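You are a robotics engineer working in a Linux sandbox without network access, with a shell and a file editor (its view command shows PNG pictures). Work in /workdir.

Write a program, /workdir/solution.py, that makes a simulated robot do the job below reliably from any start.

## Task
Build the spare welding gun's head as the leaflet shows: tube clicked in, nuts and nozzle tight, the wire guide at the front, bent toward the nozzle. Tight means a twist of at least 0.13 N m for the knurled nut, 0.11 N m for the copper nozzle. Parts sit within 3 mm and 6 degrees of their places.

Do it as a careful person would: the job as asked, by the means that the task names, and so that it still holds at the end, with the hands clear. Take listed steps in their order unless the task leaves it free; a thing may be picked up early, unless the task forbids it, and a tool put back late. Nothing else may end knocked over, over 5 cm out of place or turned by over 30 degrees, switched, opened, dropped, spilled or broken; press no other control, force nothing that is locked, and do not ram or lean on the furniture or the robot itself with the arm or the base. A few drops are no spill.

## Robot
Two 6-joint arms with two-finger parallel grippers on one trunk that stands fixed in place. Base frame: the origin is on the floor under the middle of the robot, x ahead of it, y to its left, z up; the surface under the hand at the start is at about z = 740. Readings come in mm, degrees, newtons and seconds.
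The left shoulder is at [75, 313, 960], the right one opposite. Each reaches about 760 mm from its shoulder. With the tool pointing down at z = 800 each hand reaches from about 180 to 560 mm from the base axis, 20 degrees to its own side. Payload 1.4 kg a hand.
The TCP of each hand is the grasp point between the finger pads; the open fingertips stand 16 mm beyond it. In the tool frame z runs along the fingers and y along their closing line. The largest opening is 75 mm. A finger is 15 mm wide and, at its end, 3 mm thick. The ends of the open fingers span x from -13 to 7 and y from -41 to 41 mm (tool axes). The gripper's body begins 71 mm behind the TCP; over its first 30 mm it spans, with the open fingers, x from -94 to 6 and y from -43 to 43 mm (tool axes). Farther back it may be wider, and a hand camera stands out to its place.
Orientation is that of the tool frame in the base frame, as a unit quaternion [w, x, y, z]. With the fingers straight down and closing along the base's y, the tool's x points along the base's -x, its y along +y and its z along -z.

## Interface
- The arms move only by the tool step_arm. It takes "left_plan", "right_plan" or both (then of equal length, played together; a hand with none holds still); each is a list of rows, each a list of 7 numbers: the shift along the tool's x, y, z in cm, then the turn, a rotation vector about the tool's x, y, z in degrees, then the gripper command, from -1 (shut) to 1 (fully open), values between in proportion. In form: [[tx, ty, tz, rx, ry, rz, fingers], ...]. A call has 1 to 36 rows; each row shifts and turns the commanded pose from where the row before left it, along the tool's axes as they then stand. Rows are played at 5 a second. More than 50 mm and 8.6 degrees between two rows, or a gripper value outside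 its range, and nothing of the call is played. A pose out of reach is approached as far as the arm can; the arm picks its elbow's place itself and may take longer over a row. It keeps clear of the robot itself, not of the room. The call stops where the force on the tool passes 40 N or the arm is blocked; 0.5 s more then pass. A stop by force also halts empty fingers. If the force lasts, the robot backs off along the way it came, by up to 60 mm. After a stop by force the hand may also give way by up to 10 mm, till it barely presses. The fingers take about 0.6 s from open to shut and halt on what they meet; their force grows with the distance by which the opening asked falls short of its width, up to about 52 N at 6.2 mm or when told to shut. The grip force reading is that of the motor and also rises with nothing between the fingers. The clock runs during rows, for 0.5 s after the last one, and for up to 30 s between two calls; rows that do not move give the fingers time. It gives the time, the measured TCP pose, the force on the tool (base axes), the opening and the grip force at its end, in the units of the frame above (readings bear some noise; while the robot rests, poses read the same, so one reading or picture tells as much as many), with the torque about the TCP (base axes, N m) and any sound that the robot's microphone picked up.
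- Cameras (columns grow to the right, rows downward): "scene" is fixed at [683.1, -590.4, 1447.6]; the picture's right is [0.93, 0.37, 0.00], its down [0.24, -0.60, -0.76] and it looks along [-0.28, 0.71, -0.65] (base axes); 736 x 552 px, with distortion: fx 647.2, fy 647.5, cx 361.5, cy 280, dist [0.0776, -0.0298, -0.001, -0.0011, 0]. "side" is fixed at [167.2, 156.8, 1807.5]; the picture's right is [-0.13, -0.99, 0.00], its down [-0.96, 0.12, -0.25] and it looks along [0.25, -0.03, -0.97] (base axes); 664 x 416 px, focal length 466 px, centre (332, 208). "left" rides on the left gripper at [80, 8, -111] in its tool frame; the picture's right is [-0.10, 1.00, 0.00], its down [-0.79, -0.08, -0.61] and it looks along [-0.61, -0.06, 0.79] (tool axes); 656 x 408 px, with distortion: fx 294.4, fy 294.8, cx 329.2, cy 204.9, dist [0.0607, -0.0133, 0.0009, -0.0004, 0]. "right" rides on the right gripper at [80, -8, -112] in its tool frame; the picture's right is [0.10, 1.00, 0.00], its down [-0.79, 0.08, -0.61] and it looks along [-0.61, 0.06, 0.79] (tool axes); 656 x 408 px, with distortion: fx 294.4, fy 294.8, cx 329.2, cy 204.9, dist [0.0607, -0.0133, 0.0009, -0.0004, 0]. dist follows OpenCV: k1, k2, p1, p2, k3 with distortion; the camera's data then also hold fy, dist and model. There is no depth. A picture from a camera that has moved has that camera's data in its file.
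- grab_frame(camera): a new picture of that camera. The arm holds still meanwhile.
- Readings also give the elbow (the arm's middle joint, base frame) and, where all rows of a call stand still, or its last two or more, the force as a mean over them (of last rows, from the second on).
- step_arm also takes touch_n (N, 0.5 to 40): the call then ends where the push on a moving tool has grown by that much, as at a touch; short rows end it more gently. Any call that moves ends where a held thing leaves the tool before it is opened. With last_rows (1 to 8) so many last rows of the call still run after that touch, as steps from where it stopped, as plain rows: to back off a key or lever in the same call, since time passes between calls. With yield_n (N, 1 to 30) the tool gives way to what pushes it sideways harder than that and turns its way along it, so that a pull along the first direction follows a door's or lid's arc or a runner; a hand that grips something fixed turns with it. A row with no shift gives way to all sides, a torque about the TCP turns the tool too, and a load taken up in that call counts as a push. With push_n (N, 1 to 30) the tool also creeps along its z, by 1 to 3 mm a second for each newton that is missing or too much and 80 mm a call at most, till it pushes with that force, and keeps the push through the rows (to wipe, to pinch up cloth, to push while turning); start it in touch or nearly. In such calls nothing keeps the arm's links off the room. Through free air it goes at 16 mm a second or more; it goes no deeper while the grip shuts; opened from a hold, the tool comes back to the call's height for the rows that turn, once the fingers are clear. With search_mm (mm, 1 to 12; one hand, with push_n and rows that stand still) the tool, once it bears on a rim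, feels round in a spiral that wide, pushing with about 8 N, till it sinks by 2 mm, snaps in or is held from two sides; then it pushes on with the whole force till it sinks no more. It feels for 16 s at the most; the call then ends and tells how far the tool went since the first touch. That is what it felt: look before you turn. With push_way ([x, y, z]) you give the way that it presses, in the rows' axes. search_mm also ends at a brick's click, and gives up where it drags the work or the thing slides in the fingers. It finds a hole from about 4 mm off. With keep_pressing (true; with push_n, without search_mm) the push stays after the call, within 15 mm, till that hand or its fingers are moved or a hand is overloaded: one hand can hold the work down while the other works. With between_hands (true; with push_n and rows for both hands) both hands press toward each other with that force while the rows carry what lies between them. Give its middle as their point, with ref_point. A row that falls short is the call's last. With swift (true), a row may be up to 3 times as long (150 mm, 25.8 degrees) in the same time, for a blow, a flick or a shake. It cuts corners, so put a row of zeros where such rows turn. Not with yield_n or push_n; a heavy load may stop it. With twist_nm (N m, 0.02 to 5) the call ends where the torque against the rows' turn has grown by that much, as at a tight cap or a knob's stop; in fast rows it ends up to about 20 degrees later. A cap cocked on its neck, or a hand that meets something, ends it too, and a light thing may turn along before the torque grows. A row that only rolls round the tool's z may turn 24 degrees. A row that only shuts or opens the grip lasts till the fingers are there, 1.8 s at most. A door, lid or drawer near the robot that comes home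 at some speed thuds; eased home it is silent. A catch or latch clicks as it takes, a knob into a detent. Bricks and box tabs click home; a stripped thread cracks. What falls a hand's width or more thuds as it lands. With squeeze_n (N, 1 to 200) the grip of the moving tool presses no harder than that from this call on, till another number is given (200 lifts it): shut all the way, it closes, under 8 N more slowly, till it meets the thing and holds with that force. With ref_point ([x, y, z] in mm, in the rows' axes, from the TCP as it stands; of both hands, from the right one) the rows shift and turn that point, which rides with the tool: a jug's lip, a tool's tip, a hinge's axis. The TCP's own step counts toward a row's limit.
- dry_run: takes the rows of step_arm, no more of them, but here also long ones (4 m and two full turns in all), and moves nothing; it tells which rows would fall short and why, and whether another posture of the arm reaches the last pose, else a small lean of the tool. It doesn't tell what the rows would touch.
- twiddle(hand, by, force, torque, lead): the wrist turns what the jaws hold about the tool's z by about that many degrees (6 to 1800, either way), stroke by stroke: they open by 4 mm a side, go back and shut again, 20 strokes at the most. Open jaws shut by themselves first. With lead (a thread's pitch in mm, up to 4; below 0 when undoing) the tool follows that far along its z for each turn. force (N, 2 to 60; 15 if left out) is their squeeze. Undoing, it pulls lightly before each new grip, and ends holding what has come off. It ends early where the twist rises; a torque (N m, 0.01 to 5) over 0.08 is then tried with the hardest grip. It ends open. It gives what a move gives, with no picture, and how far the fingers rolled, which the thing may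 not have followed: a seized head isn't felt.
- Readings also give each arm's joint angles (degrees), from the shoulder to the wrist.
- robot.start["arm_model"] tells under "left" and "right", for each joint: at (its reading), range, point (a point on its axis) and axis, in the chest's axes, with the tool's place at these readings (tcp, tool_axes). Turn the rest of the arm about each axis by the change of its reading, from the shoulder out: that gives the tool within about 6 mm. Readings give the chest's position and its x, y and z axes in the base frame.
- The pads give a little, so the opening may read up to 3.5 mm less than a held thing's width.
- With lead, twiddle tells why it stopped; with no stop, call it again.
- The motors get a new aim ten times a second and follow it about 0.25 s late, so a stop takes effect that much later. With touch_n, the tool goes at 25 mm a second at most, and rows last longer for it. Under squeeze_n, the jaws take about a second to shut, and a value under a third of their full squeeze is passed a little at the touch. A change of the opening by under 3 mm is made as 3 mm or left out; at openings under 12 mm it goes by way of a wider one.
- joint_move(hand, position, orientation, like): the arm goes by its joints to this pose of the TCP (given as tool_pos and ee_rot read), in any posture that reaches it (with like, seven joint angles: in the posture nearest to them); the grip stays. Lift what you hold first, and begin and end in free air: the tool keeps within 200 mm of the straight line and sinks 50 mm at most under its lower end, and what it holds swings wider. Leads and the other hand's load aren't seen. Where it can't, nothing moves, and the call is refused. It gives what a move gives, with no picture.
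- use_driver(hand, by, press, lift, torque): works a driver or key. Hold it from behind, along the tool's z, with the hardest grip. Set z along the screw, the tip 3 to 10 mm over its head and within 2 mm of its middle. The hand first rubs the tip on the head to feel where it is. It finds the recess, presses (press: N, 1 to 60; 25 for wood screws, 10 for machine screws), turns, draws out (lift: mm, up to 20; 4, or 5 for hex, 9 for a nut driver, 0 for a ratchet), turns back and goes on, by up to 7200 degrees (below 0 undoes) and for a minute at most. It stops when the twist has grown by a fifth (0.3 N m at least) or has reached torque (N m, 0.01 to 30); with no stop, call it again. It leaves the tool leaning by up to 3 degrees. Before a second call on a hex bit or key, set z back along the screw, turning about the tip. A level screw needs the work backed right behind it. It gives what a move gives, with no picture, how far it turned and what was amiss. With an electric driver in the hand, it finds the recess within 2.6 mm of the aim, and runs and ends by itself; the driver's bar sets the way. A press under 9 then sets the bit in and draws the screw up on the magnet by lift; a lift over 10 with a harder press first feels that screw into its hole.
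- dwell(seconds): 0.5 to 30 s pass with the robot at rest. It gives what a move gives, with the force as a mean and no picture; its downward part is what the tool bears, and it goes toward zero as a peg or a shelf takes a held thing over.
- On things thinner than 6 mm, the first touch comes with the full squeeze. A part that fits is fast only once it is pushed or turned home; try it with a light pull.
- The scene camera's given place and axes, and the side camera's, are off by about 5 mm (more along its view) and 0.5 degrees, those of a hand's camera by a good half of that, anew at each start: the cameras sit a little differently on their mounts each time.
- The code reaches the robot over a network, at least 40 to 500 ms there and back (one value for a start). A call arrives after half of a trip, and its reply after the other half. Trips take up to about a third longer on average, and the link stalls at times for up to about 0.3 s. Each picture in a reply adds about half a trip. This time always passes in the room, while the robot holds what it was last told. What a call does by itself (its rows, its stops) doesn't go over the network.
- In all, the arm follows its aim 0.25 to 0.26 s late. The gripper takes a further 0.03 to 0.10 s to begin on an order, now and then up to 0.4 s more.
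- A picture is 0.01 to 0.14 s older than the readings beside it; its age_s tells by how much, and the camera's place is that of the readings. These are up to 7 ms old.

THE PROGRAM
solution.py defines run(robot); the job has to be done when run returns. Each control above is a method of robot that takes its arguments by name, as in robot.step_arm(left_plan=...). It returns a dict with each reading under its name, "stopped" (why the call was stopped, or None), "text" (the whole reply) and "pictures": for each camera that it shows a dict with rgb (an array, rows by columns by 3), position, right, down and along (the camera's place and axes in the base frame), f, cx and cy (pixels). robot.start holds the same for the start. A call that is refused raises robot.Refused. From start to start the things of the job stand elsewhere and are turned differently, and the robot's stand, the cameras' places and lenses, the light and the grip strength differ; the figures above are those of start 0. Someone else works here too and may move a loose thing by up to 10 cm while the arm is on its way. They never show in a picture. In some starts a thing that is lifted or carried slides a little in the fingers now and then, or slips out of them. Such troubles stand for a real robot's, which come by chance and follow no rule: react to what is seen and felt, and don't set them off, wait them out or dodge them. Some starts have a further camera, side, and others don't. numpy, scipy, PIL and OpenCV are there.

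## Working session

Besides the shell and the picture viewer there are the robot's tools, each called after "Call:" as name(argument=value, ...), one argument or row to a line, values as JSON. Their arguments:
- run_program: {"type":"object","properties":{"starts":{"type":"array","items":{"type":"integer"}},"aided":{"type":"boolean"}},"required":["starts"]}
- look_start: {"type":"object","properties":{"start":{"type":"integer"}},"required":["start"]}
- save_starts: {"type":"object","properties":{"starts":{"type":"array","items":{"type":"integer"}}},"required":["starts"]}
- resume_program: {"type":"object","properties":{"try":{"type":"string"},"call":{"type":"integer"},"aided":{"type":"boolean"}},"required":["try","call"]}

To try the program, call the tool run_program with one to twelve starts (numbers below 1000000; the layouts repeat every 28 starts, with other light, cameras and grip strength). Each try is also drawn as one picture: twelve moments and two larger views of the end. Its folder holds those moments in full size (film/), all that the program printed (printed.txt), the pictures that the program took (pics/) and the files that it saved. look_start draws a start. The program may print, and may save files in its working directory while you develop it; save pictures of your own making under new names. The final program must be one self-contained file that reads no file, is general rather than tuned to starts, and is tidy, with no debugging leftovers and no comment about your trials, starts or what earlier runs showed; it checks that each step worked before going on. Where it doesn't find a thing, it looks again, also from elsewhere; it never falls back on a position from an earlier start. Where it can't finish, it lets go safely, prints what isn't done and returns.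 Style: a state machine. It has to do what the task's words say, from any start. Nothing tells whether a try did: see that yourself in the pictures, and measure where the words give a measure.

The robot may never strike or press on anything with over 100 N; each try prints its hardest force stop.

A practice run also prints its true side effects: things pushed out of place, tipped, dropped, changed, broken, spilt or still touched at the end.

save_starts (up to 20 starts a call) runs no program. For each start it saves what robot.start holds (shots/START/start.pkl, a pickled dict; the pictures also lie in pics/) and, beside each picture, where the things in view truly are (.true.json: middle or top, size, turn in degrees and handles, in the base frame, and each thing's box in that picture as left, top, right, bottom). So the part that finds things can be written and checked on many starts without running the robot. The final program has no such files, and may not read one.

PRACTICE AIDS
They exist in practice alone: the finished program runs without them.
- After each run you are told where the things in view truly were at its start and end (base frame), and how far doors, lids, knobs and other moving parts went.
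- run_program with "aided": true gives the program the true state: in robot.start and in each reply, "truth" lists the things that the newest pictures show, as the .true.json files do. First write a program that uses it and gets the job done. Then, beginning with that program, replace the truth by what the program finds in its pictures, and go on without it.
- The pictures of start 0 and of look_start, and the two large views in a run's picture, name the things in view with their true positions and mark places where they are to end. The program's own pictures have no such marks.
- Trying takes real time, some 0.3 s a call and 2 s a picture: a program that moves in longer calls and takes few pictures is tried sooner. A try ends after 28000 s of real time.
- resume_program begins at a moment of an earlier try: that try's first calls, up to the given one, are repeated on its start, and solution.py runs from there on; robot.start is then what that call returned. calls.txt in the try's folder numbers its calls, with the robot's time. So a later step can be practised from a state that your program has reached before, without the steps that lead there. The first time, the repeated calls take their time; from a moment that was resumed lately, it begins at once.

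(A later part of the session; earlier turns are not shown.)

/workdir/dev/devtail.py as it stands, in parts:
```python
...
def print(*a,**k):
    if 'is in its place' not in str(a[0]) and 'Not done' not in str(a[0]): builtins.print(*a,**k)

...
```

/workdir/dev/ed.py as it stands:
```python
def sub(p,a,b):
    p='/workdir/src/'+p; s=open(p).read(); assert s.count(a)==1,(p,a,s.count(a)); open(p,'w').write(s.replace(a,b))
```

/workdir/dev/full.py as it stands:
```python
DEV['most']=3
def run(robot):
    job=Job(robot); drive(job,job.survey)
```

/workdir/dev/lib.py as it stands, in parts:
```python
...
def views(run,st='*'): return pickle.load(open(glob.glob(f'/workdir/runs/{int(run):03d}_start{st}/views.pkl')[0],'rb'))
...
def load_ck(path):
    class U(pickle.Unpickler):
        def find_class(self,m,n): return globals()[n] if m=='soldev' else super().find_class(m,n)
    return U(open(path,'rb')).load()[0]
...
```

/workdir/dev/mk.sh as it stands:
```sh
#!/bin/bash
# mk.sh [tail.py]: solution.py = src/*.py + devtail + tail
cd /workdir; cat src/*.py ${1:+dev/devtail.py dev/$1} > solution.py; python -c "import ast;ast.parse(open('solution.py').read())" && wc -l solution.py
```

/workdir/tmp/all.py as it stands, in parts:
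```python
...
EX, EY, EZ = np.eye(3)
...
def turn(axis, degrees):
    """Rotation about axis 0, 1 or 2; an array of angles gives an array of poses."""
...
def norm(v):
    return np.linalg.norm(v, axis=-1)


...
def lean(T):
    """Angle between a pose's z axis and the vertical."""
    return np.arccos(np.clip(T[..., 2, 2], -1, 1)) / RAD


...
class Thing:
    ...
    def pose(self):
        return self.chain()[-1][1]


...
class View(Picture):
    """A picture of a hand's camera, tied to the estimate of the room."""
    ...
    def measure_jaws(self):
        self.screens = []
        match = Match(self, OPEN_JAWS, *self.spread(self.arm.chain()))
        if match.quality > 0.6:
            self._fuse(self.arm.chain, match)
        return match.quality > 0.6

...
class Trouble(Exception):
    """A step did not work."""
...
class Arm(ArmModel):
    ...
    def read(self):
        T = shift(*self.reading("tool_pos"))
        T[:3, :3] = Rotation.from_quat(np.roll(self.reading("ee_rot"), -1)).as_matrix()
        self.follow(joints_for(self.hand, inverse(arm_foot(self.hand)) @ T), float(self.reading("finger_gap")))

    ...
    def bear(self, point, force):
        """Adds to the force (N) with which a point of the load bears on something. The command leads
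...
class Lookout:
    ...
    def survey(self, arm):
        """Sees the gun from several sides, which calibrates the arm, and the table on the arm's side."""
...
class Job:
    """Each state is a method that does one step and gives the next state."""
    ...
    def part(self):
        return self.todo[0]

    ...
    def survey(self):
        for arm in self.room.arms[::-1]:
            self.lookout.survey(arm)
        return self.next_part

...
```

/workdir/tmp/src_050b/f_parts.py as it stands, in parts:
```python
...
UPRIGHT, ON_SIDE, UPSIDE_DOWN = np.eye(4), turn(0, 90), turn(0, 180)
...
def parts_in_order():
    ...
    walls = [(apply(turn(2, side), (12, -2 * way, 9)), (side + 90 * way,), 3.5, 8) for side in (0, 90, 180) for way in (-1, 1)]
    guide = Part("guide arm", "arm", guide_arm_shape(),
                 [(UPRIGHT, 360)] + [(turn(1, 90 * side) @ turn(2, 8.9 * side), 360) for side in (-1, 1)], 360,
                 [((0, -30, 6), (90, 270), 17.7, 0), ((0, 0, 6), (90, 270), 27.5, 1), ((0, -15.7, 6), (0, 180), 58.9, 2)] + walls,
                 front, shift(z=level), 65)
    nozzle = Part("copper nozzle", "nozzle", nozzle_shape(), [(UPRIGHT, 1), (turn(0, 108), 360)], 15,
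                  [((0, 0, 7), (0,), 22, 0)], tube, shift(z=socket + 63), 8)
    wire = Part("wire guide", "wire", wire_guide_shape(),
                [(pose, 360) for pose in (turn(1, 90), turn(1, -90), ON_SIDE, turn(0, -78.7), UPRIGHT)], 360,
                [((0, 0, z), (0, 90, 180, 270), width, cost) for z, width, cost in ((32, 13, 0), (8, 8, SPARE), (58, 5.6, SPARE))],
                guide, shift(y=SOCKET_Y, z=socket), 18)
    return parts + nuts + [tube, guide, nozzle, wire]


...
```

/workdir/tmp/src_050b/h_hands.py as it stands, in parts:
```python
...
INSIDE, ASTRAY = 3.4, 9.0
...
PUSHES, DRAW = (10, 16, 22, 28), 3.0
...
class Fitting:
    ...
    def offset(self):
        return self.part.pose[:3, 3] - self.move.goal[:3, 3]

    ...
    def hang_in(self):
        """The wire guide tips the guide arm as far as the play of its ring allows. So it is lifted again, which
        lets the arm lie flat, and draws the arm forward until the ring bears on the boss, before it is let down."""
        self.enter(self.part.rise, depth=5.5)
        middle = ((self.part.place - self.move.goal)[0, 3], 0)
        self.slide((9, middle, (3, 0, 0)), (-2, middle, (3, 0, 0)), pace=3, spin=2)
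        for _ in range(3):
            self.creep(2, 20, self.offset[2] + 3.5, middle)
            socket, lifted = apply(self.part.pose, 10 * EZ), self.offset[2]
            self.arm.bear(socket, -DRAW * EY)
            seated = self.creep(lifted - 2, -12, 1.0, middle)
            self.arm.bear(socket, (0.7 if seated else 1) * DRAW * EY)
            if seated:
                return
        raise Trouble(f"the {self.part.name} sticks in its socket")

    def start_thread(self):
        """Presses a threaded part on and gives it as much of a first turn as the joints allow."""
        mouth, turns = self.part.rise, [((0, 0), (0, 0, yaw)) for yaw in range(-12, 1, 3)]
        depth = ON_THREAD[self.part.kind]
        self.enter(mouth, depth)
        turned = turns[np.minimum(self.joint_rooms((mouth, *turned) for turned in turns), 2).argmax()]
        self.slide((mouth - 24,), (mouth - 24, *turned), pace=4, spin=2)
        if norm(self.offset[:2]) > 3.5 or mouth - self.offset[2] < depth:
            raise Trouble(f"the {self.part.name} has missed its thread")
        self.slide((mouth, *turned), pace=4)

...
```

View /workdir/tmp/a.png

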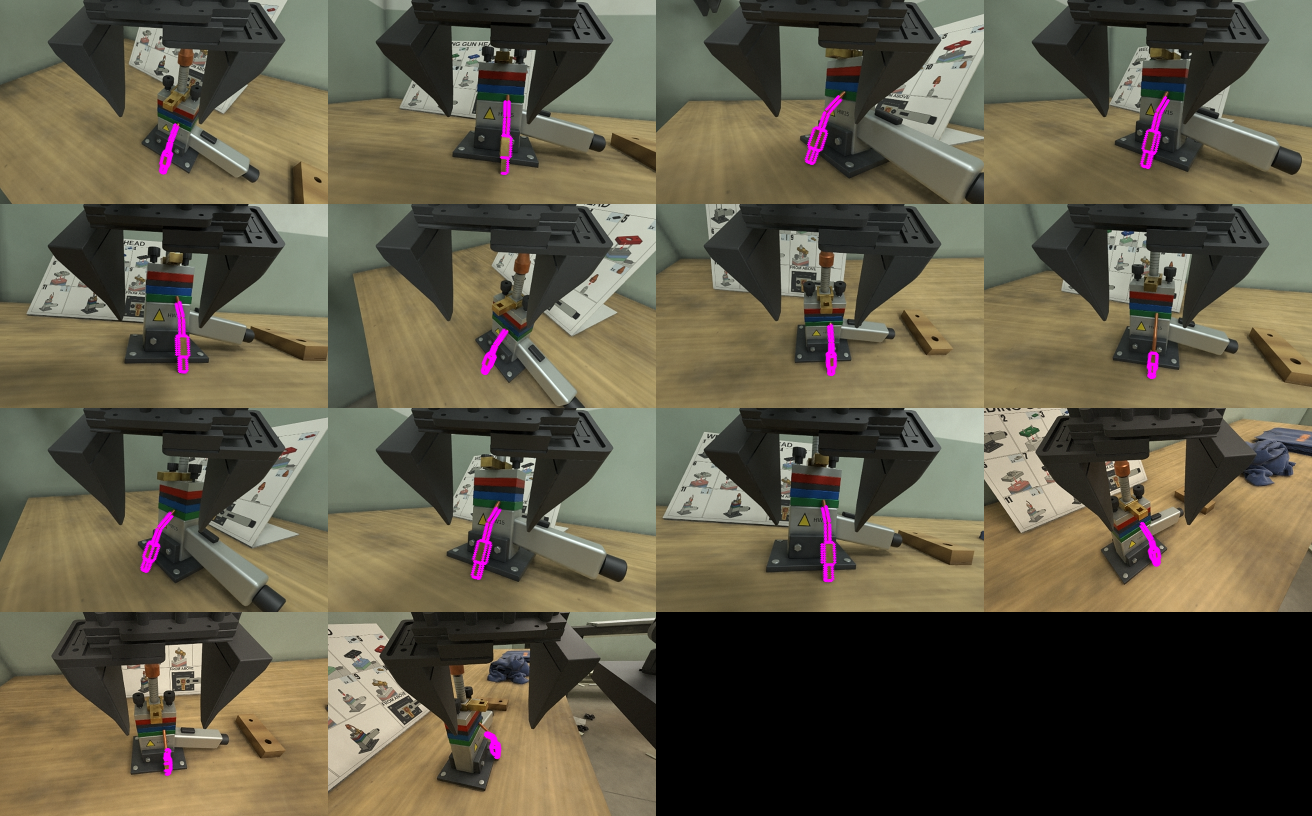

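```bash
cd /workdir/dev; python - <<'E'
from ed import sub
sub('../src/f_parts.py','''                [(pose, 360) for pose in (turn(1, 90), turn(1, -90), ON_SIDE, turn(0, -78.7), UPRIGHT)], 360,
''','''                [(pose, 360) for pose in (turn(1, 90), turn(1, -90), *turn(0, (90, -78.7, -20, 0)))], 360,
''')
E
cat > sv.py <<'E'
exec(open('/workdir/dev/lib.py').read())
import types
for a in sys.argv[1:]:
    run,st=map(int,a.split(':')); V=views(run,st); ref=load_ck(f'/workdir/runs/{run:03d}_start{st}/ck_0.pkl')
    n=pickle.Unpickler
    job=Job(types.SimpleNamespace(start=V[0]['readings'])); room=job.room; it=iter(V); cur=[next(it)]
    def look_from(arm,*aim):
        v=cur[0]
        if v['hand']!=arm.hand or v['readings']['t']>ref.room.readings['t']+.01: return None
        cur[0]=next(it); room.readings.update(v['readings']); [x.read() for x in room.arms]
        view=View(v['data'],arm,room); view.measure_jaws(); return view
    job.lookout.look_from=look_from; t=time.time(); job.survey()
    out=[]
    for p,r in zip(room.things,ref.room.things):
        if p.name=='stand': continue
        d=norm((p.pose-r.pose)[:3,3])
        if p.known!=r.known or (p.known and (d>3 or abs(lean(p.pose)-lean(r.pose))>5)): out.append((p.name,p.known,r.known,p.pose[:3,3].round(),r.pose[:3,3].round(),round(lean(p.pose)),round(lean(r.pose))))
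    print(a,'%.0fs'%(time.time()-t),out,flush=True)
E
ls ../runs | grep -E "^0(47|49|50)" | sed 's/_start/:/; s/^0//' > ../tmp/list.txt; (python sv.py $(sed -n '1~2p' ../tmp/list.txt) > ../tmp/o1.txt 2>&1 &  python sv.py $(sed -n '2~2p' ../tmp/list.txt) > ../tmp/o2.txt 2>&1; wait); cat ../tmp/o1.txt ../tmp/o2.txt
```

```text
47:29 15s []
47:32 16s [('knurled nut', True, True, array([-36., -89.,  -0.]), array([-129., -126.,    0.]), 0, 0), ('knurled nut', True, True, array([-129., -126.,   -0.]), array([-36., -89.,  -0.]), 0, 0)]
47:35 15s []
47:40 16s [('copper nozzle', True, True, array([285., -92.,  15.]), array([306., -99.,  -0.]), 108, 0)]
47:44 14s []
47:46 14s []
49:51 16s []
49:54 14s []
49:57 15s []
49:59 16s []
49:62 15s []
49:64 15s []
50:65 14s [('knurled nut', True, True, array([ -39., -104.,   -0.]), array([ 81., -72.,   0.]), 0, 0), ('knurled nut', True, True, array([ 81., -72.,   0.]), array([ -39., -104.,   -0.]), 0, 0)]
50:68 12s []
50:70 15s []
50:72 15s []
50:74 14s []
50:85 14s []
47:30 15s [('leaflet', True, True, array([-128.,  186.,    0.]), array([-128.,  183.,    0.]), 0, 0)]
47:34 16s []
47:36 15s []
47:42 15s [('copper nozzle', True, True, array([164., -88.,  -0.]), array([162., -99.,  14.]), 0, 108)]
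47:45 15s []
47:47 14s []
49:53 15s []
49:56 16s [('copper nozzle', True, True, array([303., -96.,  15.]), array([317., -85.,  15.]), 108, 108)]
49:58 15s []
49:60 16s [('block', True, True, array([250.,  20.,   0.]), array([121.,  47.,  -0.]), 0, 0), ('scale tube', True, True, array([250., -15.,   8.]), array([124.,  12.,   8.]), 0, 0), ('wire guide', True, True, array([250.,  54.,   8.]), array([117.,  82.,   8.]), 0, 0)]
49:63 15s []
49:67 16s []
50:66 15s []
50:69 14s []
50:71 13s []
50:73 15s []
50:75 15s []
50:88 14s []
```

```bash
cd /workdir/runs; for s in 72 74; do grep -B14 -A8 "wire guide does not sit" 050_start$s/trace.txt | cut -c1-190; echo; done
```

```text
  [420] hang_i off [1.6 -0.0 1.8] rot [2.6 0.2 0.1] lead [-0.6 0.7 -1.1] F [0.3 -0.5 1.2] 
  [421] creep  off [2.2 -0.8 -1.7] rot [0.2 0.0 -0.0] lead [-1.1 1.9 2.3] F [-1.8 -0.7 0.4] 
  [422] creep  off [1.6 -0.8 -3.7] rot [-0.1 -0.2 -0.0] lead [-0.3 1.7 4.2] F [-1.5 0.0 -1.2] 
  [423] creep  off [2.4 -0.8 -5.9] rot [-0.4 -0.3 -0.1] lead [-1.1 1.5 6.5] F [-0.6 0.2 -1.2] 
  [424] creep  off [1.8 -1.1 -6.3] rot [-0.4 -0.3 -0.1] lead [-0.5 1.8 6.8] F [1.4 0.7 -1.3] 
  [425] creep  off [2.2 -0.9 -7.0] rot [-0.5 -0.3 -0.1] lead [-0.9 1.6 7.5] F [0.4 0.4 -2.3] 
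  [427] creep  off [-0.0 -4.6 1.0] rot [-0.8 -0.0 0.6] lead [-2.4 -13.6 -6.0] F [2.8 -0.7 0.4] 
  [428] creep  off [-0.1 -4.7 0.6] rot [-1.1 -0.1 0.7] lead [-2.3 -13.7 -5.6] F [1.9 -0.8 0.4] 
  [429] creep  off [-0.1 -4.8 2.4] rot [-0.9 0.0 0.7] lead [-2.4 -13.4 -7.3] F [2.6 -0.1 0.7] 
[430] t=737 RELEASE wire guide
[431] t=739 CHECK wire guide
  inspect [-0.1 0.9 -2.6 7.0 -1.4 0.5] v118 q0.83 c0.75 
  inspect [-0.3 0.1 -2.1 6.6 -1.6 0.6] v119 q0.86 c0.81 
  inspect [-0.2 0.3 -2.2 5.8 -2.6 0.7] v120 q0.81 c0.75 
[437] TROUBLE the wire guide does not sit in its place v120 knur q0.70 c0.99 n89; guid q0.57 c0.82 n90; copp q0.86 c0.82 n73; fron q0.83 c0.94 n54; coll q0.82 c0.71 n70; seal q0.77 c0.73 n67
[437] t=746 RECOVER wire guide
[440] t=751 PLAN wire guide
  left width 13.0 open 31 tilt 38->32 tcp [-0.0 -10.2 44.5] FIT at [-0.9 -35.4 130.5] lean 6
[440] t=751 APPROACH wire guide
   v121 gun q0.87 c0.89 n103; fron q0.86 c0.92 n69; knur q0.84 c0.85 n66; knur q0.81 c0.83 n65; guid q0.73 c0.75 n60; copp q0.84 c0.77 n57; coll q0.89 c0.86 n42; focu q0.89 c0.87 n42; seal q
[443] t=766 TAKE wire guide
  [446] glance tool-in-goal [2.0 -0.1 -19.2 -0.0 0.2 -0.3] goal moved [-0.1 0.5 -0.0]  q0.87 c0.80 n38; scal q0.88 c0.79 n26; wire q0.84 c0.87 n82
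[452] t=775 FIT wire guide

  [547] hover  off [2.4 -1.6 4.5] rot [-0.0 -0.1 0.2] lead [-0.7 1.4 1.4] F [-0.2 0.6 0.7] v153 wire q0.78 c0.80 n59 
  [548] land   off [2.5 -0.1 1.2] rot [0.3 0.2 -0.0] lead [-0.4 1.0 0.4] F [-0.3 -0.3 0.8] 
  [549] hang_i off [1.2 0.8 3.1] rot [2.4 0.8 -0.1] lead [-1.4 1.2 -1.3] F [1.5 -1.7 2.9] 
  [550] creep  off [2.5 0.9 -0.5] rot [0.3 -0.0 -0.2] lead [-2.2 1.7 2.1] F [-2.1 -0.9 -0.5] 
  [551] creep  off [2.3 1.9 -0.4] rot [0.4 0.1 -0.1] lead [-2.0 0.8 2.0] F [-1.9 0.5 0.6] 
  [552] creep  off [2.1 2.0 -2.0] rot [0.3 -0.0 -0.2] lead [-1.7 0.6 3.6] F [-1.8 -0.8 -1.0] 
  [554] creep  off [-0.5 -16.9 -1.6] rot [-3.7 0.3 1.1] lead [-2.1 -3.8 -2.5] F [2.0 -0.5 1.6] 
  [555] creep  off [-0.7 -17.0 1.1] rot [-3.5 0.4 1.1] lead [-2.0 -3.7 -5.2] F [5.1 -0.9 3.1] 
  [556] creep  off [-0.7 -16.9 3.1] rot [-3.5 0.6 1.1] lead [-2.1 -3.8 -7.1] F [0.8 -1.7 3.2] 
  [557] creep  off [-1.0 -16.7 5.5] rot [-3.5 0.8 1.1] lead [-1.9 -4.0 -9.5] F [1.0 -1.5 3.7] 
  [558] creep  off [-1.0 -16.6 7.9] rot [-3.5 1.0 1.2] lead [-2.0 -4.1 -11.8] F [-0.1 -2.3 3.5] 
[559] t=1067 RELEASE wire guide
   [560] !! heard: thud
[560] t=1069 CHECK wire guide
[566] TROUBLE the wire guide does not sit in its place v156 knur q0.70 c0.98 n89; guid q0.72 c0.74 n80; copp q0.86 c0.81 n73; focu q0.82 c0.53 n69; cove q0.87 c0.73 n62; fron q0.78 c0.94 n63
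[566] t=1076 RECOVER wire guide
[569] t=1081 PLAN wire guide
[569] t=1081 FIND wire guide
  [576] confirm True v158..159 from [-90.1 -58.9 6.0] to [-89.4 -56.6 6.0] lean 90 q0.75 | q0.69
[576] t=1098 PLAN wire guide
  left width 13.0 open 41 tilt 50->40 tcp [-11.3 0.0 45.5] FIT at [-132.9 -44.1 6.2] lean 90
[576] t=1098 APPROACH wire guide
   v160 gun q0.83 c0.85 n101; coll q0.87 c0.90 n24; wire q0.70 c0.81 n154
```

```bash
cd /workdir/runs; for s in 66 73; do grep -B9 -A6 "missed its thread" 050_start$s/trace.txt | cut -c1-190; echo; done;  grep -B12 -A12 "tube does not go on" 050_start65/trace.txt | cut -c1-190; grep -h TROUBLE 04[67]*/trace.txt | sed 's/^\[[0-9]*\] //; s/ v[0-9]* .*//' | sort | uniq -c
```

```text
  [311] hover  off [-1.0 -2.6 5.0] rot [-0.0 0.1 0.1] lead [-0.2 2.0 -0.2] F [-1.4 -0.4 0.1] v97 knur q0.55 c0.94 n68 
  [312] land   off [-0.7 -0.2 5.2] rot [1.4 0.6 0.0] lead [0.2 0.3 -5.5] F [-1.7 -1.2 1.2] 
  [314] hover  off [0.7 -2.5 3.0] rot [0.0 0.1 0.2] lead [-0.1 2.2 1.6] F [-1.2 0.3 1.5] v98 knur q0.53 c0.95 n66 
  [315] land   off [0.4 -0.7 5.1] rot [1.0 0.4 0.1] lead [0.5 1.0 -3.5] F [-1.3 0.4 2.1] 
  [317] hover  off [2.2 -2.2 2.9] rot [-0.1 0.1 0.0] lead [-0.0 1.7 1.7] F [-1.0 0.2 1.5] v99 knur q0.54 c0.94 n66 
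  [318] land   off [2.0 -0.3 5.2] rot [1.1 0.5 0.1] lead [0.5 0.6 -3.4] F [-2.6 0.3 2.6] 
  [320] hover  off [-2.9 -1.2 3.9] rot [-0.1 0.1 0.1] lead [-0.0 1.9 0.7] F [-0.8 0.7 0.8] v100 knur q0.53 c0.94 n62 
  [321] land   off [-2.1 0.5 1.0] rot [0.2 0.2 -0.0] lead [-0.5 -0.0 -0.4] F [-0.5 0.6 1.0] 
  [322] start_ off [-3.6 1.0 18.6] rot [1.8 2.7 -10.2] lead [2.7 0.6 -16.9] F [-2.0 -1.7 3.4] 
[322] TROUBLE the knurled nut has missed its thread v100 fron q0.83 c1.00 n23; focu q0.88 c0.96 n34; cove q0.89 c0.92 n28; seal q0.81 c0.77 n28; knur q0.53 c0.94 n62
[322] t=652 RECOVER knurled nut
[326] t=659 RELEASE knurled nut
[327] t=661 CHECK knurled nut
  inspect [-0.3 0.0 3.9 0.2 -0.0 0.0] v101 q0.77 c0.95 
== checkpoint 6s call 328 t=661.2 real=1341
[328] t=661 SCREW knurled nut

  [318] hover  off [-0.1 -0.5 5.4] rot [0.3 0.3 0.1] lead [1.6 2.0 0.7] F [-0.7 0.5 1.2] v88 knur q0.63 c0.97 n70 
  [319] land   off [-0.2 0.9 5.1] rot [1.4 0.7 0.2] lead [2.1 0.8 -4.3] F [-0.8 0.8 0.6] 
  [321] hover  off [0.2 -1.2 5.2] rot [0.0 0.2 -0.0] lead [1.6 1.9 1.2] F [-1.0 0.6 1.5] v89 knur q0.65 c0.96 n70 
  [322] land   off [0.1 -0.0 5.3] rot [1.3 0.5 0.0] lead [2.0 1.2 -4.3] F [-1.9 0.7 1.8] 
  [324] hover  off [1.0 -1.2 5.1] rot [0.0 0.1 -0.1] lead [1.6 1.9 0.9] F [-2.6 1.0 1.0] v90 knur q0.64 c0.97 n70 
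  [325] land   off [0.8 0.2 5.3] rot [1.3 0.4 -0.1] lead [2.3 0.9 -4.2] F [-1.4 1.2 1.3] 
  [327] hover  off [-1.4 -1.3 4.9] rot [0.0 -0.0 -0.0] lead [1.7 2.3 1.3] F [-0.2 1.3 1.0] v91 knur q0.61 c0.96 n68 
  [328] land   off [-1.2 0.3 2.0] rot [0.7 0.3 -0.2] lead [2.1 0.6 -0.8] F [-3.1 0.4 3.2] 
  [329] start_ off [-3.9 0.5 19.0] rot [2.4 2.6 -10.4] lead [4.7 1.5 -17.1] F [-1.6 -2.1 1.8] 
[329] TROUBLE the knurled nut has missed its thread v91 cove q0.88 c0.91 n34; fron q0.86 c0.95 n34; focu q0.87 c0.95 n33; seal q0.81 c0.88 n32; knur q0.61 c0.96 n68
[329] t=602 RECOVER knurled nut
[333] t=608 RELEASE knurled nut
[334] t=610 CHECK knurled nut
  inspect [-0.0 -0.1 3.9 0.3 -0.0 -0.0] v92 q0.81 c0.98 
== checkpoint 6s call 335 t=609.5 real=1243
[335] t=610 SCREW knurled nut

  [406] hover  off [1.2 -2.4 2.1] rot [-0.1 -0.3 -0.2] lead [-0.9 0.5 2.0] F [0.7 -0.5 0.2] v132 scal q0.74 c1.00 n24 
  [407] land   off [-0.1 -1.0 6.9] rot [0.4 0.1 -0.1] lead [-0.5 -0.5 -4.3] F [1.1 0.7 1.6] 
  [413] hover  off [1.0 0.4 3.1] rot [-0.1 -0.1 -0.2] lead [-0.2 0.7 -1.5] F [0.8 0.0 0.2] v135 scal q0.72 c1.00 n24 
  [414] land   off [-0.5 1.6 6.8] rot [0.3 0.4 -0.0] lead [0.7 -0.4 -7.9] F [0.8 -1.7 2.4] 
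  [416] hover  off [3.5 -2.0 2.7] rot [-0.3 0.2 -0.1] lead [-0.1 -0.1 -0.7] F [0.0 0.4 0.9] v136 scal q0.76 c1.00 n23 
  [417] land   off [2.9 -1.9 7.2] rot [0.1 0.6 -0.2] lead [0.3 0.0 -7.8] F [1.6 -0.4 1.6] 
  [421] hover  off [-0.4 -1.5 2.8] rot [0.0 -0.1 -0.0] lead [0.1 0.2 -0.6] F [0.9 0.3 -0.1] v138 scal q0.71 c1.00 n24 
  [422] land   off [-1.8 -1.0 7.3] rot [0.2 0.8 -0.2] lead [0.5 -0.2 -8.1] F [2.8 0.9 2.1] 
  [426] hover  off [-1.7 0.4 2.7] rot [-0.2 0.1 -0.4] lead [-0.2 0.7 -0.6] F [1.0 0.4 0.2] v140 scal q0.72 c1.00 n24 
  [427] land   off [-3.4 1.1 6.7] rot [0.4 0.7 -0.2] lead [0.3 0.3 -7.2] F [2.3 0.0 1.9] 
  [431] hover  off [2.6 -0.5 6.0] rot [0.3 0.0 0.3] lead [-0.1 0.6 -2.1] F [5.0 -0.1 0.2] v142 scal q0.74 c1.00 n24 
  [432] land   off [1.1 0.8 6.6] rot [0.7 0.9 0.5] lead [0.8 -0.4 -8.6] F [1.1 0.3 1.7] 
[432] TROUBLE the scale tube does not go on v142 gun q0.88 c0.91 n70; knur q0.78 c0.97 n44; knur q0.86 c1.00 n25; scal q0.74 c1.00 n24
[432] t=668 RECOVER scale tube
[435] t=671 SET_DOWN scale tube
[442] t=686 PLAN scale tube
  right width 15 open 33 tilt 28->29 tcp [-0.5 1.7 49.1] FIT at [65.0 -150.0 0.0] lean 0
[442] t=686 APPROACH scale tube
   v144 gun q0.83 c0.87 n150; knur q0.88 c0.97 n53; coll q0.88 c0.91 n31; focu q0.88 c0.86 n29; seal q0.86 c0.79 n27; cove q0.89 c0.96 n27; fron q0.88 c0.93 n24; bloc q0.77 c0.54 n72; scal q
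[444] t=700 TAKE scale tube
  [447] glance tool-in-goal [0.1 0.7 -19.5 0.1 0.1 0.4] goal moved [0.2 -0.1 -0.0] q0.89 c0.90 n27; focu q0.89 c0.88 n25; scal q0.75 c0.24 n121
[452] t=708 FIT scale tube
  [458] hover  off [-0.1 -0.7 2.2] rot [-0.1 -0.3 -0.1] lead [0.1 1.6 3.6] F [-3.3 -1.3 -1.2] v148 scal q0.72 c0.84 n90 
  [459] land   off [-0.1 1.2 1.5] rot [0.1 0.1 -0.0] lead [-0.1 0.4 2.0] F [1.0 1.2 0.0] 
  [460] lower  off [-0.2 0.5 2.4] rot [0.1 0.1 -0.0] lead [0.1 1.1 1.1] F [-1.5 -0.4 -0.2] 
      1 TROUBLE neither hand can take the seal frame
      1 TROUBLE the copper nozzle is not between the fingers
      2 TROUBLE the copper nozzle is not where it was
      1 TROUBLE the focus lens slipped out of the fingers
      1 TROUBLE the guide arm slipped out of the fingers
      1 TROUBLE the knurled nut is not between the fingers
      4 TROUBLE the knurled nut is not where it was
      1 TROUBLE the right arm did not get to its goal
      1 TROUBLE the seal frame does not sit in its place
      1 TROUBLE the seal frame is not where it was
      1 TROUBLE the seal frame was not found
      2 TROUBLE the wire guide is not where it was
      2 TROUBLE the wire guide sticks in its socket
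```

```bash
cd /workdir/runs; grep -h -B1 "RELEASE wire" 04[6-9]*/trace.txt 050*/trace.txt | grep creep | sed 's/.*off \(\[[^]]*\]\).*/\1/' | tr '\n' ' '; echo; cd ..; sed -n 30,162p src/a_geometry.py; sed -n 80,140p src/b_shapes.py; sed -n 196,334p src/b_shapes.py
```

```text
[-1.1 -2.3 0.0] [-1.0 -4.6 0.6] [-0.1 -4.8 2.4] [3.5 -1.8 -0.5] [-1.0 -16.6 7.9] [3.6 -3.2 2.3] 


def shift(x=0.0, y=0.0, z=0.0):
    """Translation; arrays give an array of poses."""
    T = np.zeros(np.broadcast(x, y, z).shape + (4, 4)) + np.eye(4)
    T[..., 0, 3], T[..., 1, 3], T[..., 2, 3] = x, y, z
    return T


def turn(axis, degrees):
    """Rotation about axis 0, 1 or 2; an array of angles gives an array of poses."""
    a = np.asarray(degrees, float) * RAD
    i, j = (axis + 1) % 3, (axis + 2) % 3
    T = np.zeros(a.shape + (4, 4))
    T[..., 3, 3] = T[..., axis, axis] = 1
    T[..., i, i] = T[..., j, j] = np.cos(a)
    T[..., j, i] = np.sin(a)
    T[..., i, j] = -T[..., j, i]
    return T


def inverse(T):
    out = np.zeros(T.shape)
    Rt = np.swapaxes(T[..., :3, :3], -1, -2)
    out[..., :3, :3] = Rt
    out[..., :3, 3] = -(Rt @ T[..., :3, 3:])[..., 0]
    out[..., 3, 3] = 1
    return out


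def apply(T, points):
    points = np.asarray(points)
    if points.ndim == 1:
        return T[..., :3, :3] @ points + T[..., :3, 3]
    return points @ np.swapaxes(T[..., :3, :3], -1, -2) + T[..., None, :3, 3]


def twist(v):
    """Pose from a shift (mm) and a rotation vector (degrees)."""
    T = shift(*v[:3])
    T[:3, :3] = Rotation.from_rotvec(np.asarray(v[3:]) * RAD).as_matrix()
    return T


def untwist(T):
    return np.r_[T[:3, 3], Rotation.from_matrix(T[:3, :3]).as_rotvec() / RAD]


def adjoint(T):
    """Carries a small twist from the frame T into its parent's."""
    A = np.zeros((6, 6))
    A[:3, :3] = A[3:, 3:] = T[:3, :3]
    A[:3, 3:] = np.cross(T[:3, 3], T[:3, :3].T).T * RAD
    return A


def blend(A, B, share):
    return A @ twist(untwist(inverse(A) @ B) * share)


def norm(v):
    return np.linalg.norm(v, axis=-1)


def within(points, corners, margin):
    """Which points lie in the box around the corners."""
    return ((points > corners.min(0) - margin) & (points < corners.max(0) + margin)).all(-1)


def lean(T):
    """Angle between a pose's z axis and the vertical."""
    return np.arccos(np.clip(T[..., 2, 2], -1, 1)) / RAD


def azimuth_of(v):
    return math.degrees(math.atan2(v[1], v[0]))


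def heading(T):
    return math.degrees(math.atan2(T[1, 0] - T[0, 1], T[0, 0] + T[1, 1]))


def tool_axes(azimuth, tilt):
    """Fingers pointing down and, by tilt, toward azimuth; the camera trails behind them."""
    return turn(2, azimuth) @ turn(1, 180 - np.asarray(tilt, float))


def arm_foot(hand):
    return shift(*(SHOULDER * [1, SIDE[hand], 1]))


def camera_mount(hand):
    right, along = np.array([-0.097 * SIDE[hand], 0.9953, 0]), np.array([-0.6085, -0.0593 * SIDE[hand], 0.7913])
    T = shift(80, 7.8 * SIDE[hand], -111.4)
    T[:3, :3] = Rotation.from_matrix(np.c_[right, np.cross(along, right), along]).as_matrix()
    return T


def links(hand, q, flaws=(np.eye(4),) * 7):
    """Poses after each of the six joints, and of the TCP, in the arm's own frame."""
    s = SIDE[hand]
    steps = (turn(2, -s * q[..., 0]), shift(x=20) @ turn(1, q[..., 1]), shift(z=UPPER_ARM) @ turn(1, q[..., 2]),
             shift(*FOREARM) @ turn(1, q[..., 3]), shift(z=WRIST_LINK) @ turn(0, s * (90 - q[..., 4])),
             turn(2, -s * q[..., 5]), shift(*WRIST_TO_TCP))
    poses = [np.eye(4)]
    for step, flaw in zip(steps, flaws):
        poses.append(poses[-1] @ step @ flaw)
    return poses[1:]


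def joints_for(hand, T):
    """Joint angles for TCP poses in the arm's own frame; out of reach the elbow comes out straight."""
    s = SIDE[hand]
    W = apply(T, -WRIST_TO_TCP)
    swing = np.arctan2(W[..., 1], W[..., 0]) / RAD
    R = turn(2, -swing) @ T
    yaw = np.arccos(np.clip(-s * R[..., 1, 2], -1, 1)) / RAD
    pitch = np.arctan2(R[..., 0, 2], R[..., 2, 2]) / RAD % 360
    U = inverse(turn(1, pitch) @ turn(0, -s * (yaw - 90))) @ R
    roll = -s * np.arctan2(U[..., 1, 0], U[..., 0, 0]) / RAD
    out = np.hypot(W[..., 0], W[..., 1]) - 20 - WRIST_LINK * np.sin(pitch * RAD)
    up = W[..., 2] - WRIST_LINK * np.cos(pitch * RAD)
    a, b = UPPER_ARM, norm(FOREARM)
    bend = np.arccos(np.clip((out ** 2 + up ** 2 - a * a - b * b) / (2 * a * b), -1, 1))
    shoulder = (np.arctan2(out, up) - np.arctan2(b * np.sin(bend), a + b * np.cos(bend))) / RAD
    elbow = (bend - math.atan2(FOREARM[0], FOREARM[2])) / RAD
    return np.stack([-s * swing, shoulder, elbow, pitch - shoulder - elbow, yaw, roll], -1)


def joint_room(q):
    """Degrees left to the nearest joint limit; the elbow's count for less, as it straightens quickly."""
    room = np.minimum(q - JOINT_RANGE[:, 0], JOINT_RANGE[:, 1] - q)
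    return (room * [1, 1, 0.5, 1, 1, 1] - [0, 0, 8, 0, 0, 0]).min(-1)
                    continue
                start = ends[-1].copy()
                start[i], start[j] = ends[a][i], ends[b][j]
                stop = start.copy()
                stop[k] = ends[1][k]
                self.line(apply(at, start), apply(at, stop), a * at[:3, i], b * at[:3, j], rounding)

    def box(self, low, high, colour, rounding=0.0, skip=(), at=np.eye(4)):
        self.block(np.array(low) + 0.3 * rounding, np.array(high) - 0.3 * rounding, colour, at)
        self.box_edges(low, high, rounding, skip, at)

    def rod(self, z0, z1, r0, r1, colour, at=np.eye(4)):
        a = np.linspace(0, 2 * math.pi, 16, endpoint=False)
        rings = [np.c_[r * np.cos(a), r * np.sin(a), z + 0 * a] for z, r in ((z0, r0), (z1, r1))]
        self.solids.append(Solid(apply(at, np.vstack(rings)), colour))

    def cone(self, z0, z1, r0, r1, colour, rims=(True, True), at=np.eye(4)):
        self.rod(z0, z1, r0, r1, colour, at)
        slope = (r0 - r1) / (z1 - z0)
        for shown, z, r, up in zip(rims, (z0, z1), (r0, r1), (-1, 1)):
            if shown:
                self.circle(z * EZ, r, up, slope, at)
        share = np.linspace(0, 1, round(2 + 2.5 * math.sqrt(z1 - z0)))[1:-1]
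        for kind in (-1, 1):
            self._add(apply(at, np.outer(z0 + share * (z1 - z0), EZ)), at[:3, 2], slope * EX, 0,
                      r0 + share * (r1 - r0), kind)

    def edges(self, eye):
        """Points and tangents of the edges that face the eye."""
        P, T, n1, n2 = (self.samples[:, i:i + 3] for i in (0, 3, 6, 9))
        r, kind = self.samples[:, 12], self.samples[:, 13]
        sight = eye - P
        along = (sight * T).sum(1)
        across = sight - along[:, None] * T
        far = norm(across) + 1e-9
        across /= far[:, None]
        aside = np.cross(T, across)
        sight /= norm(sight)[:, None]
        f1, f2 = (n1 * sight).sum(1), (n2 * sight).sum(1)
        outer = (f1 > 0) != (f2 > 0)
        seen = (np.maximum(f1, f2) > 0.1) & (outer | ((r < 1.01) & (np.minimum(f1, f2) > 0.08)))
        out = np.where(outer[:, None], aside * np.sign((aside * (n1 + n2)).sum(1))[:, None], (n1 + n2) * 0.707)
        cone = kind != 0
        cos = np.clip((r - n1[:, 0] * along) / far, -1, 1)
        seen[cone] = np.abs(cos[cone]) < 0.9
        out[cone] = (across * cos[:, None] + aside * (kind * np.sqrt(1 - cos ** 2))[:, None])[cone]
        tangent = T - np.where(cone, n1[:, 0], 0)[:, None] * out
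        return (P + r[:, None] * out)[seen], tangent[seen]

    def hides(self, points, eye, grow=-0.2, start=0.4):
        hidden = np.zeros(len(points), bool)
        for solid in self.solids:
            hidden |= solid.cuts(points, eye, grow, start)
        return hidden

    def distance(self, points):
        return np.min([solid.distance(points) for solid in self.solids], 0)

    def height(self, poses):
        return (poses[..., 2, :3] @ self.corners.T).min(-1) + poses[..., 2, 3]



def plate_shape(colour, height, boss=False):
    s = Shape()
    s.box((-36, -20, 0), (36, 20, height), colour, 0.5)
    for z, up in ((height, 1), (0, -1)):
        for a in (-1, 1):
            s.circle(np.array([a * STUD_X, 0, z]), 2.95, up)
        if not boss:
            s.circle(z * EZ, 10.9, up)
    if boss:
        s.box((-9.5, -9.5, height - 0.5), (9.5, 9.5, 24), colour, 0.5, [FOOT])
        s.circle(24 * EZ, 6.25)
    return s


def nut_shape():
    s = Shape()
    s.cone(0, 9.5, 6, 6, "dark", (True, False))
    s.cone(9.5, 20.9, 9.9, 9.9, "dark")
    s.circle(20.9 * EZ, 2.7)
    s.circle(0 * EZ, 2.7, -1)
    return s


def tube_shape():
    s = Shape()
    s.cone(0, 18, 6, 6, "grey", (True, False))
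    s.cone(18, 63, 7.5, 7.5, "grey")
    s.cone(63, 71, 4.45, 4.45, "grey", (False, True))
    return s


def guide_arm_shape():
    s = Shape()
    for quarter in range(4):
        s.block((10.2, -13.75, 0), (13.75, 13.75, 11.8), "brass", turn(2, 90 * quarter))
    s.box_edges((-13.75, -13.75, 0), (13.75, 13.75, 11.8), 0.5)
    s.box((-8.85, -45.1, 0), (8.85, -13.7, 11.8), "brass", 0.5, [FAR_END])
    s.square((0, 0, 11.8), 10.2)
    s.square((0, SOCKET_Y, 11.8), 4.5)
    return s


def nozzle_shape():
    s = Shape()
    s.cone(0, 14, 10.9, 10.9, "copper")
    s.cone(14, 36, 10, 4, "copper", (False, True))
    s.circle(0 * EZ, 5.3, -1)
    return s


def wire_guide_shape():
    s = Shape()
    s.box((-3.9, -3.9, 0.8), (3.9, 3.9, 18.2), "brass", 0.3, [(2, 1)])
    s.box((-6.45, -6.45, 18), (6.45, 6.45, 43.8), "brass", 0.8)
    s.cone(43.8, 69, 2.8, 2.8, "copper", (False, False))
    s.cone(0, 40, 2.8, 2.8, "copper", (False, True), shift(z=69) @ turn(0, -32))
    return s


def block_shape():
    s = Shape()
    s.box((-21.9, -60, 0), (21.9, 60, BLOCK_TOP - 0.2), "wood")
    return s


def stand_shape():
    """The tube and the wire guide as far as they stand out of their block."""
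    s = Shape()
    for part, offset in ((tube_shape(), TUBE_IN_BLOCK), (wire_guide_shape(), WIRE_IN_BLOCK)):
        s.solids += [Solid(solid.corners + offset, solid.colour) for solid in part.solids[1:]]
        samples = part.samples + np.pad(offset, (0, 11))
        s.samples = np.vstack([s.samples, samples[samples[:, 2] >= BLOCK_TOP]])
    return s


def leaflet_shape():
    """The sheet and its foot, with the origin at the middle of the sheet's lower edge."""
    s = Shape()
    s.block((-LEAFLET_WIDTH / 2, 0, 0), (LEAFLET_WIDTH / 2, 3, 297), "white", turn(0, -27))
    s.block((-LEAFLET_WIDTH / 2, 0, 0), (LEAFLET_WIDTH / 2, 220, 3), "white")
    return s


def platform_shape():
    """The shelf on which the arms stand, in the robot's base frame."""
    s = Shape()
    s.block((-100, -432, 826), (165, 432, 868), "dark")
    return s


FINGER_FRONT, FINGER_TIP = 6.5, 16.0
FINGER_CUTS = ((FINGER_TIP, -6, 2.8), (0, -25, 5), (-14, -39, 9.5), (-35, -70, 16), (-47, -95, 21), (-71, -95, 21))


def finger_shape(side):
    """One finger in the tool's frame, its pad in the plane y = 0."""
    s = Shape()
    cuts = [[(x, y, z) for x in (back, FINGER_FRONT) for y in (0, side * thick)] for z, back, thick in FINGER_CUTS]
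    s.solids = [Solid(a + b, "dark") for a, b in zip(cuts, cuts[1:])]
    return s


def open_jaws_shape():
    """The outline of the open fingers as their own camera sees it."""
    s = Shape()
    for side in (-1, 1):
        for path in ([(6.5, 2.15, 14.5), (6.5, 6.95, -13), (6.5, 18.35, -40)], [(-8.4, 0, 14), (-42.9, 2.6, -17)]):
            path = [(x, side * (FULL_GAP / 2 + y), z) for x, y, z in path]
            for a, b in zip(path, path[1:]):
                s.line(a, b, EX)
    return s


def palm_shape():
    s = Shape()
    s.block((-94, -43, -92), (6, 43, -60), "dark")
    s.block((-96, -30, -200), (-14, 30, -92), "dark")
    return s


def camera_shape():
    s = Shape()
    s.block((-14, -12, -129), (85, 12, -115), "dark")
    s.block((-12, -21, -24), (12, 21, 1), "dark", shift(80, 0, -111.4) @ turn(1, -37.5))
    return s


def wrist_shape():
    s = Shape()
    s.block((-102, -32, 40), (32, 32, 108), "dark")
    return s


def forearm_shape():
    s = Shape()
    s.block((-95, -40, 60), (-25, 40, 280), "white")
    return s
```

```bash
cd /workdir/dev; python - <<'E'
from ed import sub
sub('../src/h_hands.py','''            self.arm.bear(socket, (0.7 if seated else 1) * DRAW * EY)
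            if seated:
''','''            astray = norm(self.offset[:2]) > ASTRAY
            self.arm.bear(socket, (0.7 if seated else 1) * DRAW * EY)
            if astray:
                raise Trouble(f"the {self.part.name} has gone beside its socket")
            if seated:
''')
sub('../src/h_hands.py','norm(self.offset[:2]) > 3.5 or','norm(self.offset[:2]) > 5.5 or')
E
sed -i "s/DEV\['most'\]=3/DEV['most']=9/" full.py
(timeout 500 python mock.py 1 4 22 > ../tmp/o1.txt 2>&1 & timeout 500 python mock.py 11 25 3 > ../tmp/o2.txt 2>&1; wait); cat ../tmp/o1.txt ../tmp/o2.txt
```

```text
1 ['[245] Trouble in fit: the wire guide has gone beside its socket.', '[256] Trouble in fit: the wire guide has gone beside its socket.', '[280] Trouble in fit: the wire guide has gone beside its socket.', '[291] Trouble in fit: the wire guide has gone beside its socket.', '[316] Trouble in fit: the wire guide has gone beside its socket.', '[327] Trouble in fit: the wire guide has gone beside its socket.', '[351] Trouble in fit: the wire guide has gone beside its socket.', '[362] Trouble in fit: the wire guide has gone beside its socket.', '[386] Trouble in fit: the wire guide has gone beside its socket.', '[397] Trouble in fit: the wire guide has gone beside its socket.', '[422] Trouble in fit: the wire guide has gone beside its socket.', '[433] Trouble in fit: the wire guide has gone beside its socket.', '[458] Trouble in fit: the wire guide has gone beside its socket.', 'end: calls 464 t=866.7999999999982 real=130 todo 1']
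4 ['[705] Trouble in fit: the wire guide has gone beside its socket.', '[716] Trouble in fit: the wire guide has gone beside its socket.', '[740] Trouble in fit: the wire guide has gone beside its socket.', '[751] Trouble in fit: the wire guide has gone beside its socket.', '[775] Trouble in fit: the wire guide has gone beside its socket.', '[786] Trouble in fit: the wire guide has gone beside its socket.', '[810] Trouble in fit: the wire guide has gone beside its socket.', '[821] Trouble in fit: the wire guide has gone beside its socket.', '[845] Trouble in fit: the wire guide has gone beside its socket.', '[856] Trouble in fit: the wire guide has gone beside its socket.', '[880] Trouble in fit: the wire guide has gone beside its socket.', '[891] Trouble in fit: the wire guide has gone beside its socket.', '[915] Trouble in fit: the wire guide has gone beside its socket.', 'end: calls 921 t=873.4999999999983 real=266 todo 1']
22 ['[1179] Trouble in fit: the wire guide has gone beside its socket.', '[1190] Trouble in fit: the wire guide has gone beside its socket.', '[1215] Trouble in fit: the wire guide has gone beside its socket.', '[1226] Trouble in fit: the wire guide has gone beside its socket.', '[1250] Trouble in fit: the wire guide has gone beside its socket.', '[1261] Trouble in fit: the wire guide has gone beside its socket.', '[1285] Trouble in fit: the wire guide has gone beside its socket.', '[1296] Trouble in fit: the wire guide has gone beside its socket.', '[1320] Trouble in fit: the wire guide has gone beside its socket.', '[1331] Trouble in fit: the wire guide has gone beside its socket.', '[1355] Trouble in fit: the wire guide has gone beside its socket.', '[1366] Trouble in fit: the wire guide has gone beside its socket.', '[1390] Trouble in fit: the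 wire guide has gone beside its socket.', 'end: calls 1396 t=893.0999999999979 real=406 todo 1']
11 ['[261] Trouble in fit: the wire guide has gone beside its socket.', '[272] Trouble in fit: the wire guide has gone beside its socket.', '[297] Trouble in fit: the wire guide has gone beside its socket.', '[308] Trouble in fit: the wire guide has gone beside its socket.', '[332] Trouble in fit: the wire guide has gone beside its socket.', '[343] Trouble in fit: the wire guide has gone beside its socket.', '[367] Trouble in fit: the wire guide has gone beside its socket.', '[378] Trouble in fit: the wire guide has gone beside its socket.', '[402] Trouble in fit: the wire guide has gone beside its socket.', '[413] Trouble in fit: the wire guide has gone beside its socket.', '[437] Trouble in fit: the wire guide has gone beside its socket.', '[448] Trouble in fit: the wire guide has gone beside its socket.', '[472] Trouble in fit: the wire guide has gone beside its socket.', 'end: calls 478 t=901.3999999999983 real=105 todo 1']
25 ['[720] Trouble in fit: the wire guide has gone beside its socket.', '[731] Trouble in fit: the wire guide has gone beside its socket.', '[755] Trouble in fit: the wire guide has gone beside its socket.', '[766] Trouble in fit: the wire guide has gone beside its socket.', '[790] Trouble in fit: the wire guide has gone beside its socket.', '[801] Trouble in fit: the wire guide has gone beside its socket.', '[825] Trouble in fit: the wire guide has gone beside its socket.', '[836] Trouble in fit: the wire guide has gone beside its socket.', 'end: calls 862 t=733.6000000000001 real=211 todo 0']
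3 ['[1106] Trouble in fit: the wire guide has gone beside its socket.', '[1117] Trouble in fit: the wire guide has gone beside its socket.', '[1141] Trouble in fit: the wire guide has gone beside its socket.', '[1152] Trouble in fit: the wire guide has gone beside its socket.', '[1176] Trouble in fit: the wire guide has gone beside its socket.', '[1187] Trouble in fit: the wire guide has gone beside its socket.', '[1211] Trouble in fit: the wire guide has gone beside its socket.', '[1222] Trouble in fit: the wire guide has gone beside its socket.', '[1246] Trouble in fit: the wire guide has gone beside its socket.', '[1257] Trouble in fit: the wire guide has gone beside its socket.', '[1282] Trouble in fit: the wire guide has gone beside its socket.', '[1293] Trouble in fit: the wire guide has gone beside its socket.', '[1317] Trouble in fit: the wire guide has gone beside its socket.', 'end: calls 1323 t=888.6999999999981 real=354 todo 1']
```

```bash
cd /workdir/runs; for d in 04[5-9]_* 050_*; do awk -v d=$d '/FIT wire/{f=1} f&&/(creep|hang_i)/{gsub(/[\[\]]/," "); x=$4; y=$5; r=sqrt(x*x+y*y); if(r>m)m=r; n++} END{if(n)printf "%s:%.1f ", d, m}' $d/trace.txt; done; echo; cd ..; dev/mk.sh full.py
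```

```text
046_start28:4.1 046_start31:5.1 046_start33:2.9 046_start37:2.6 046_start39:4.0 046_start41:5.1 046_start43:3.2 047_start30:3.3 047_start32:3.8 047_start34:2.7 047_start35:3.1 047_start36:4.7 047_start40:3.7 047_start42:3.0 047_start44:2.5 047_start45:4.4 047_start46:3.2 047_start47:3.8 048_start48:6.5 048_start49:5.6 048_start52:3.4 048_start55:5.4 048_start61:4.4 049_start53:4.9 049_start54:3.8 049_start56:2.7 049_start58:4.9 049_start63:3.1 050_start68:2.7 050_start70:4.7 050_start72:4.8 050_start74:17.0 
2415 solution.py
```

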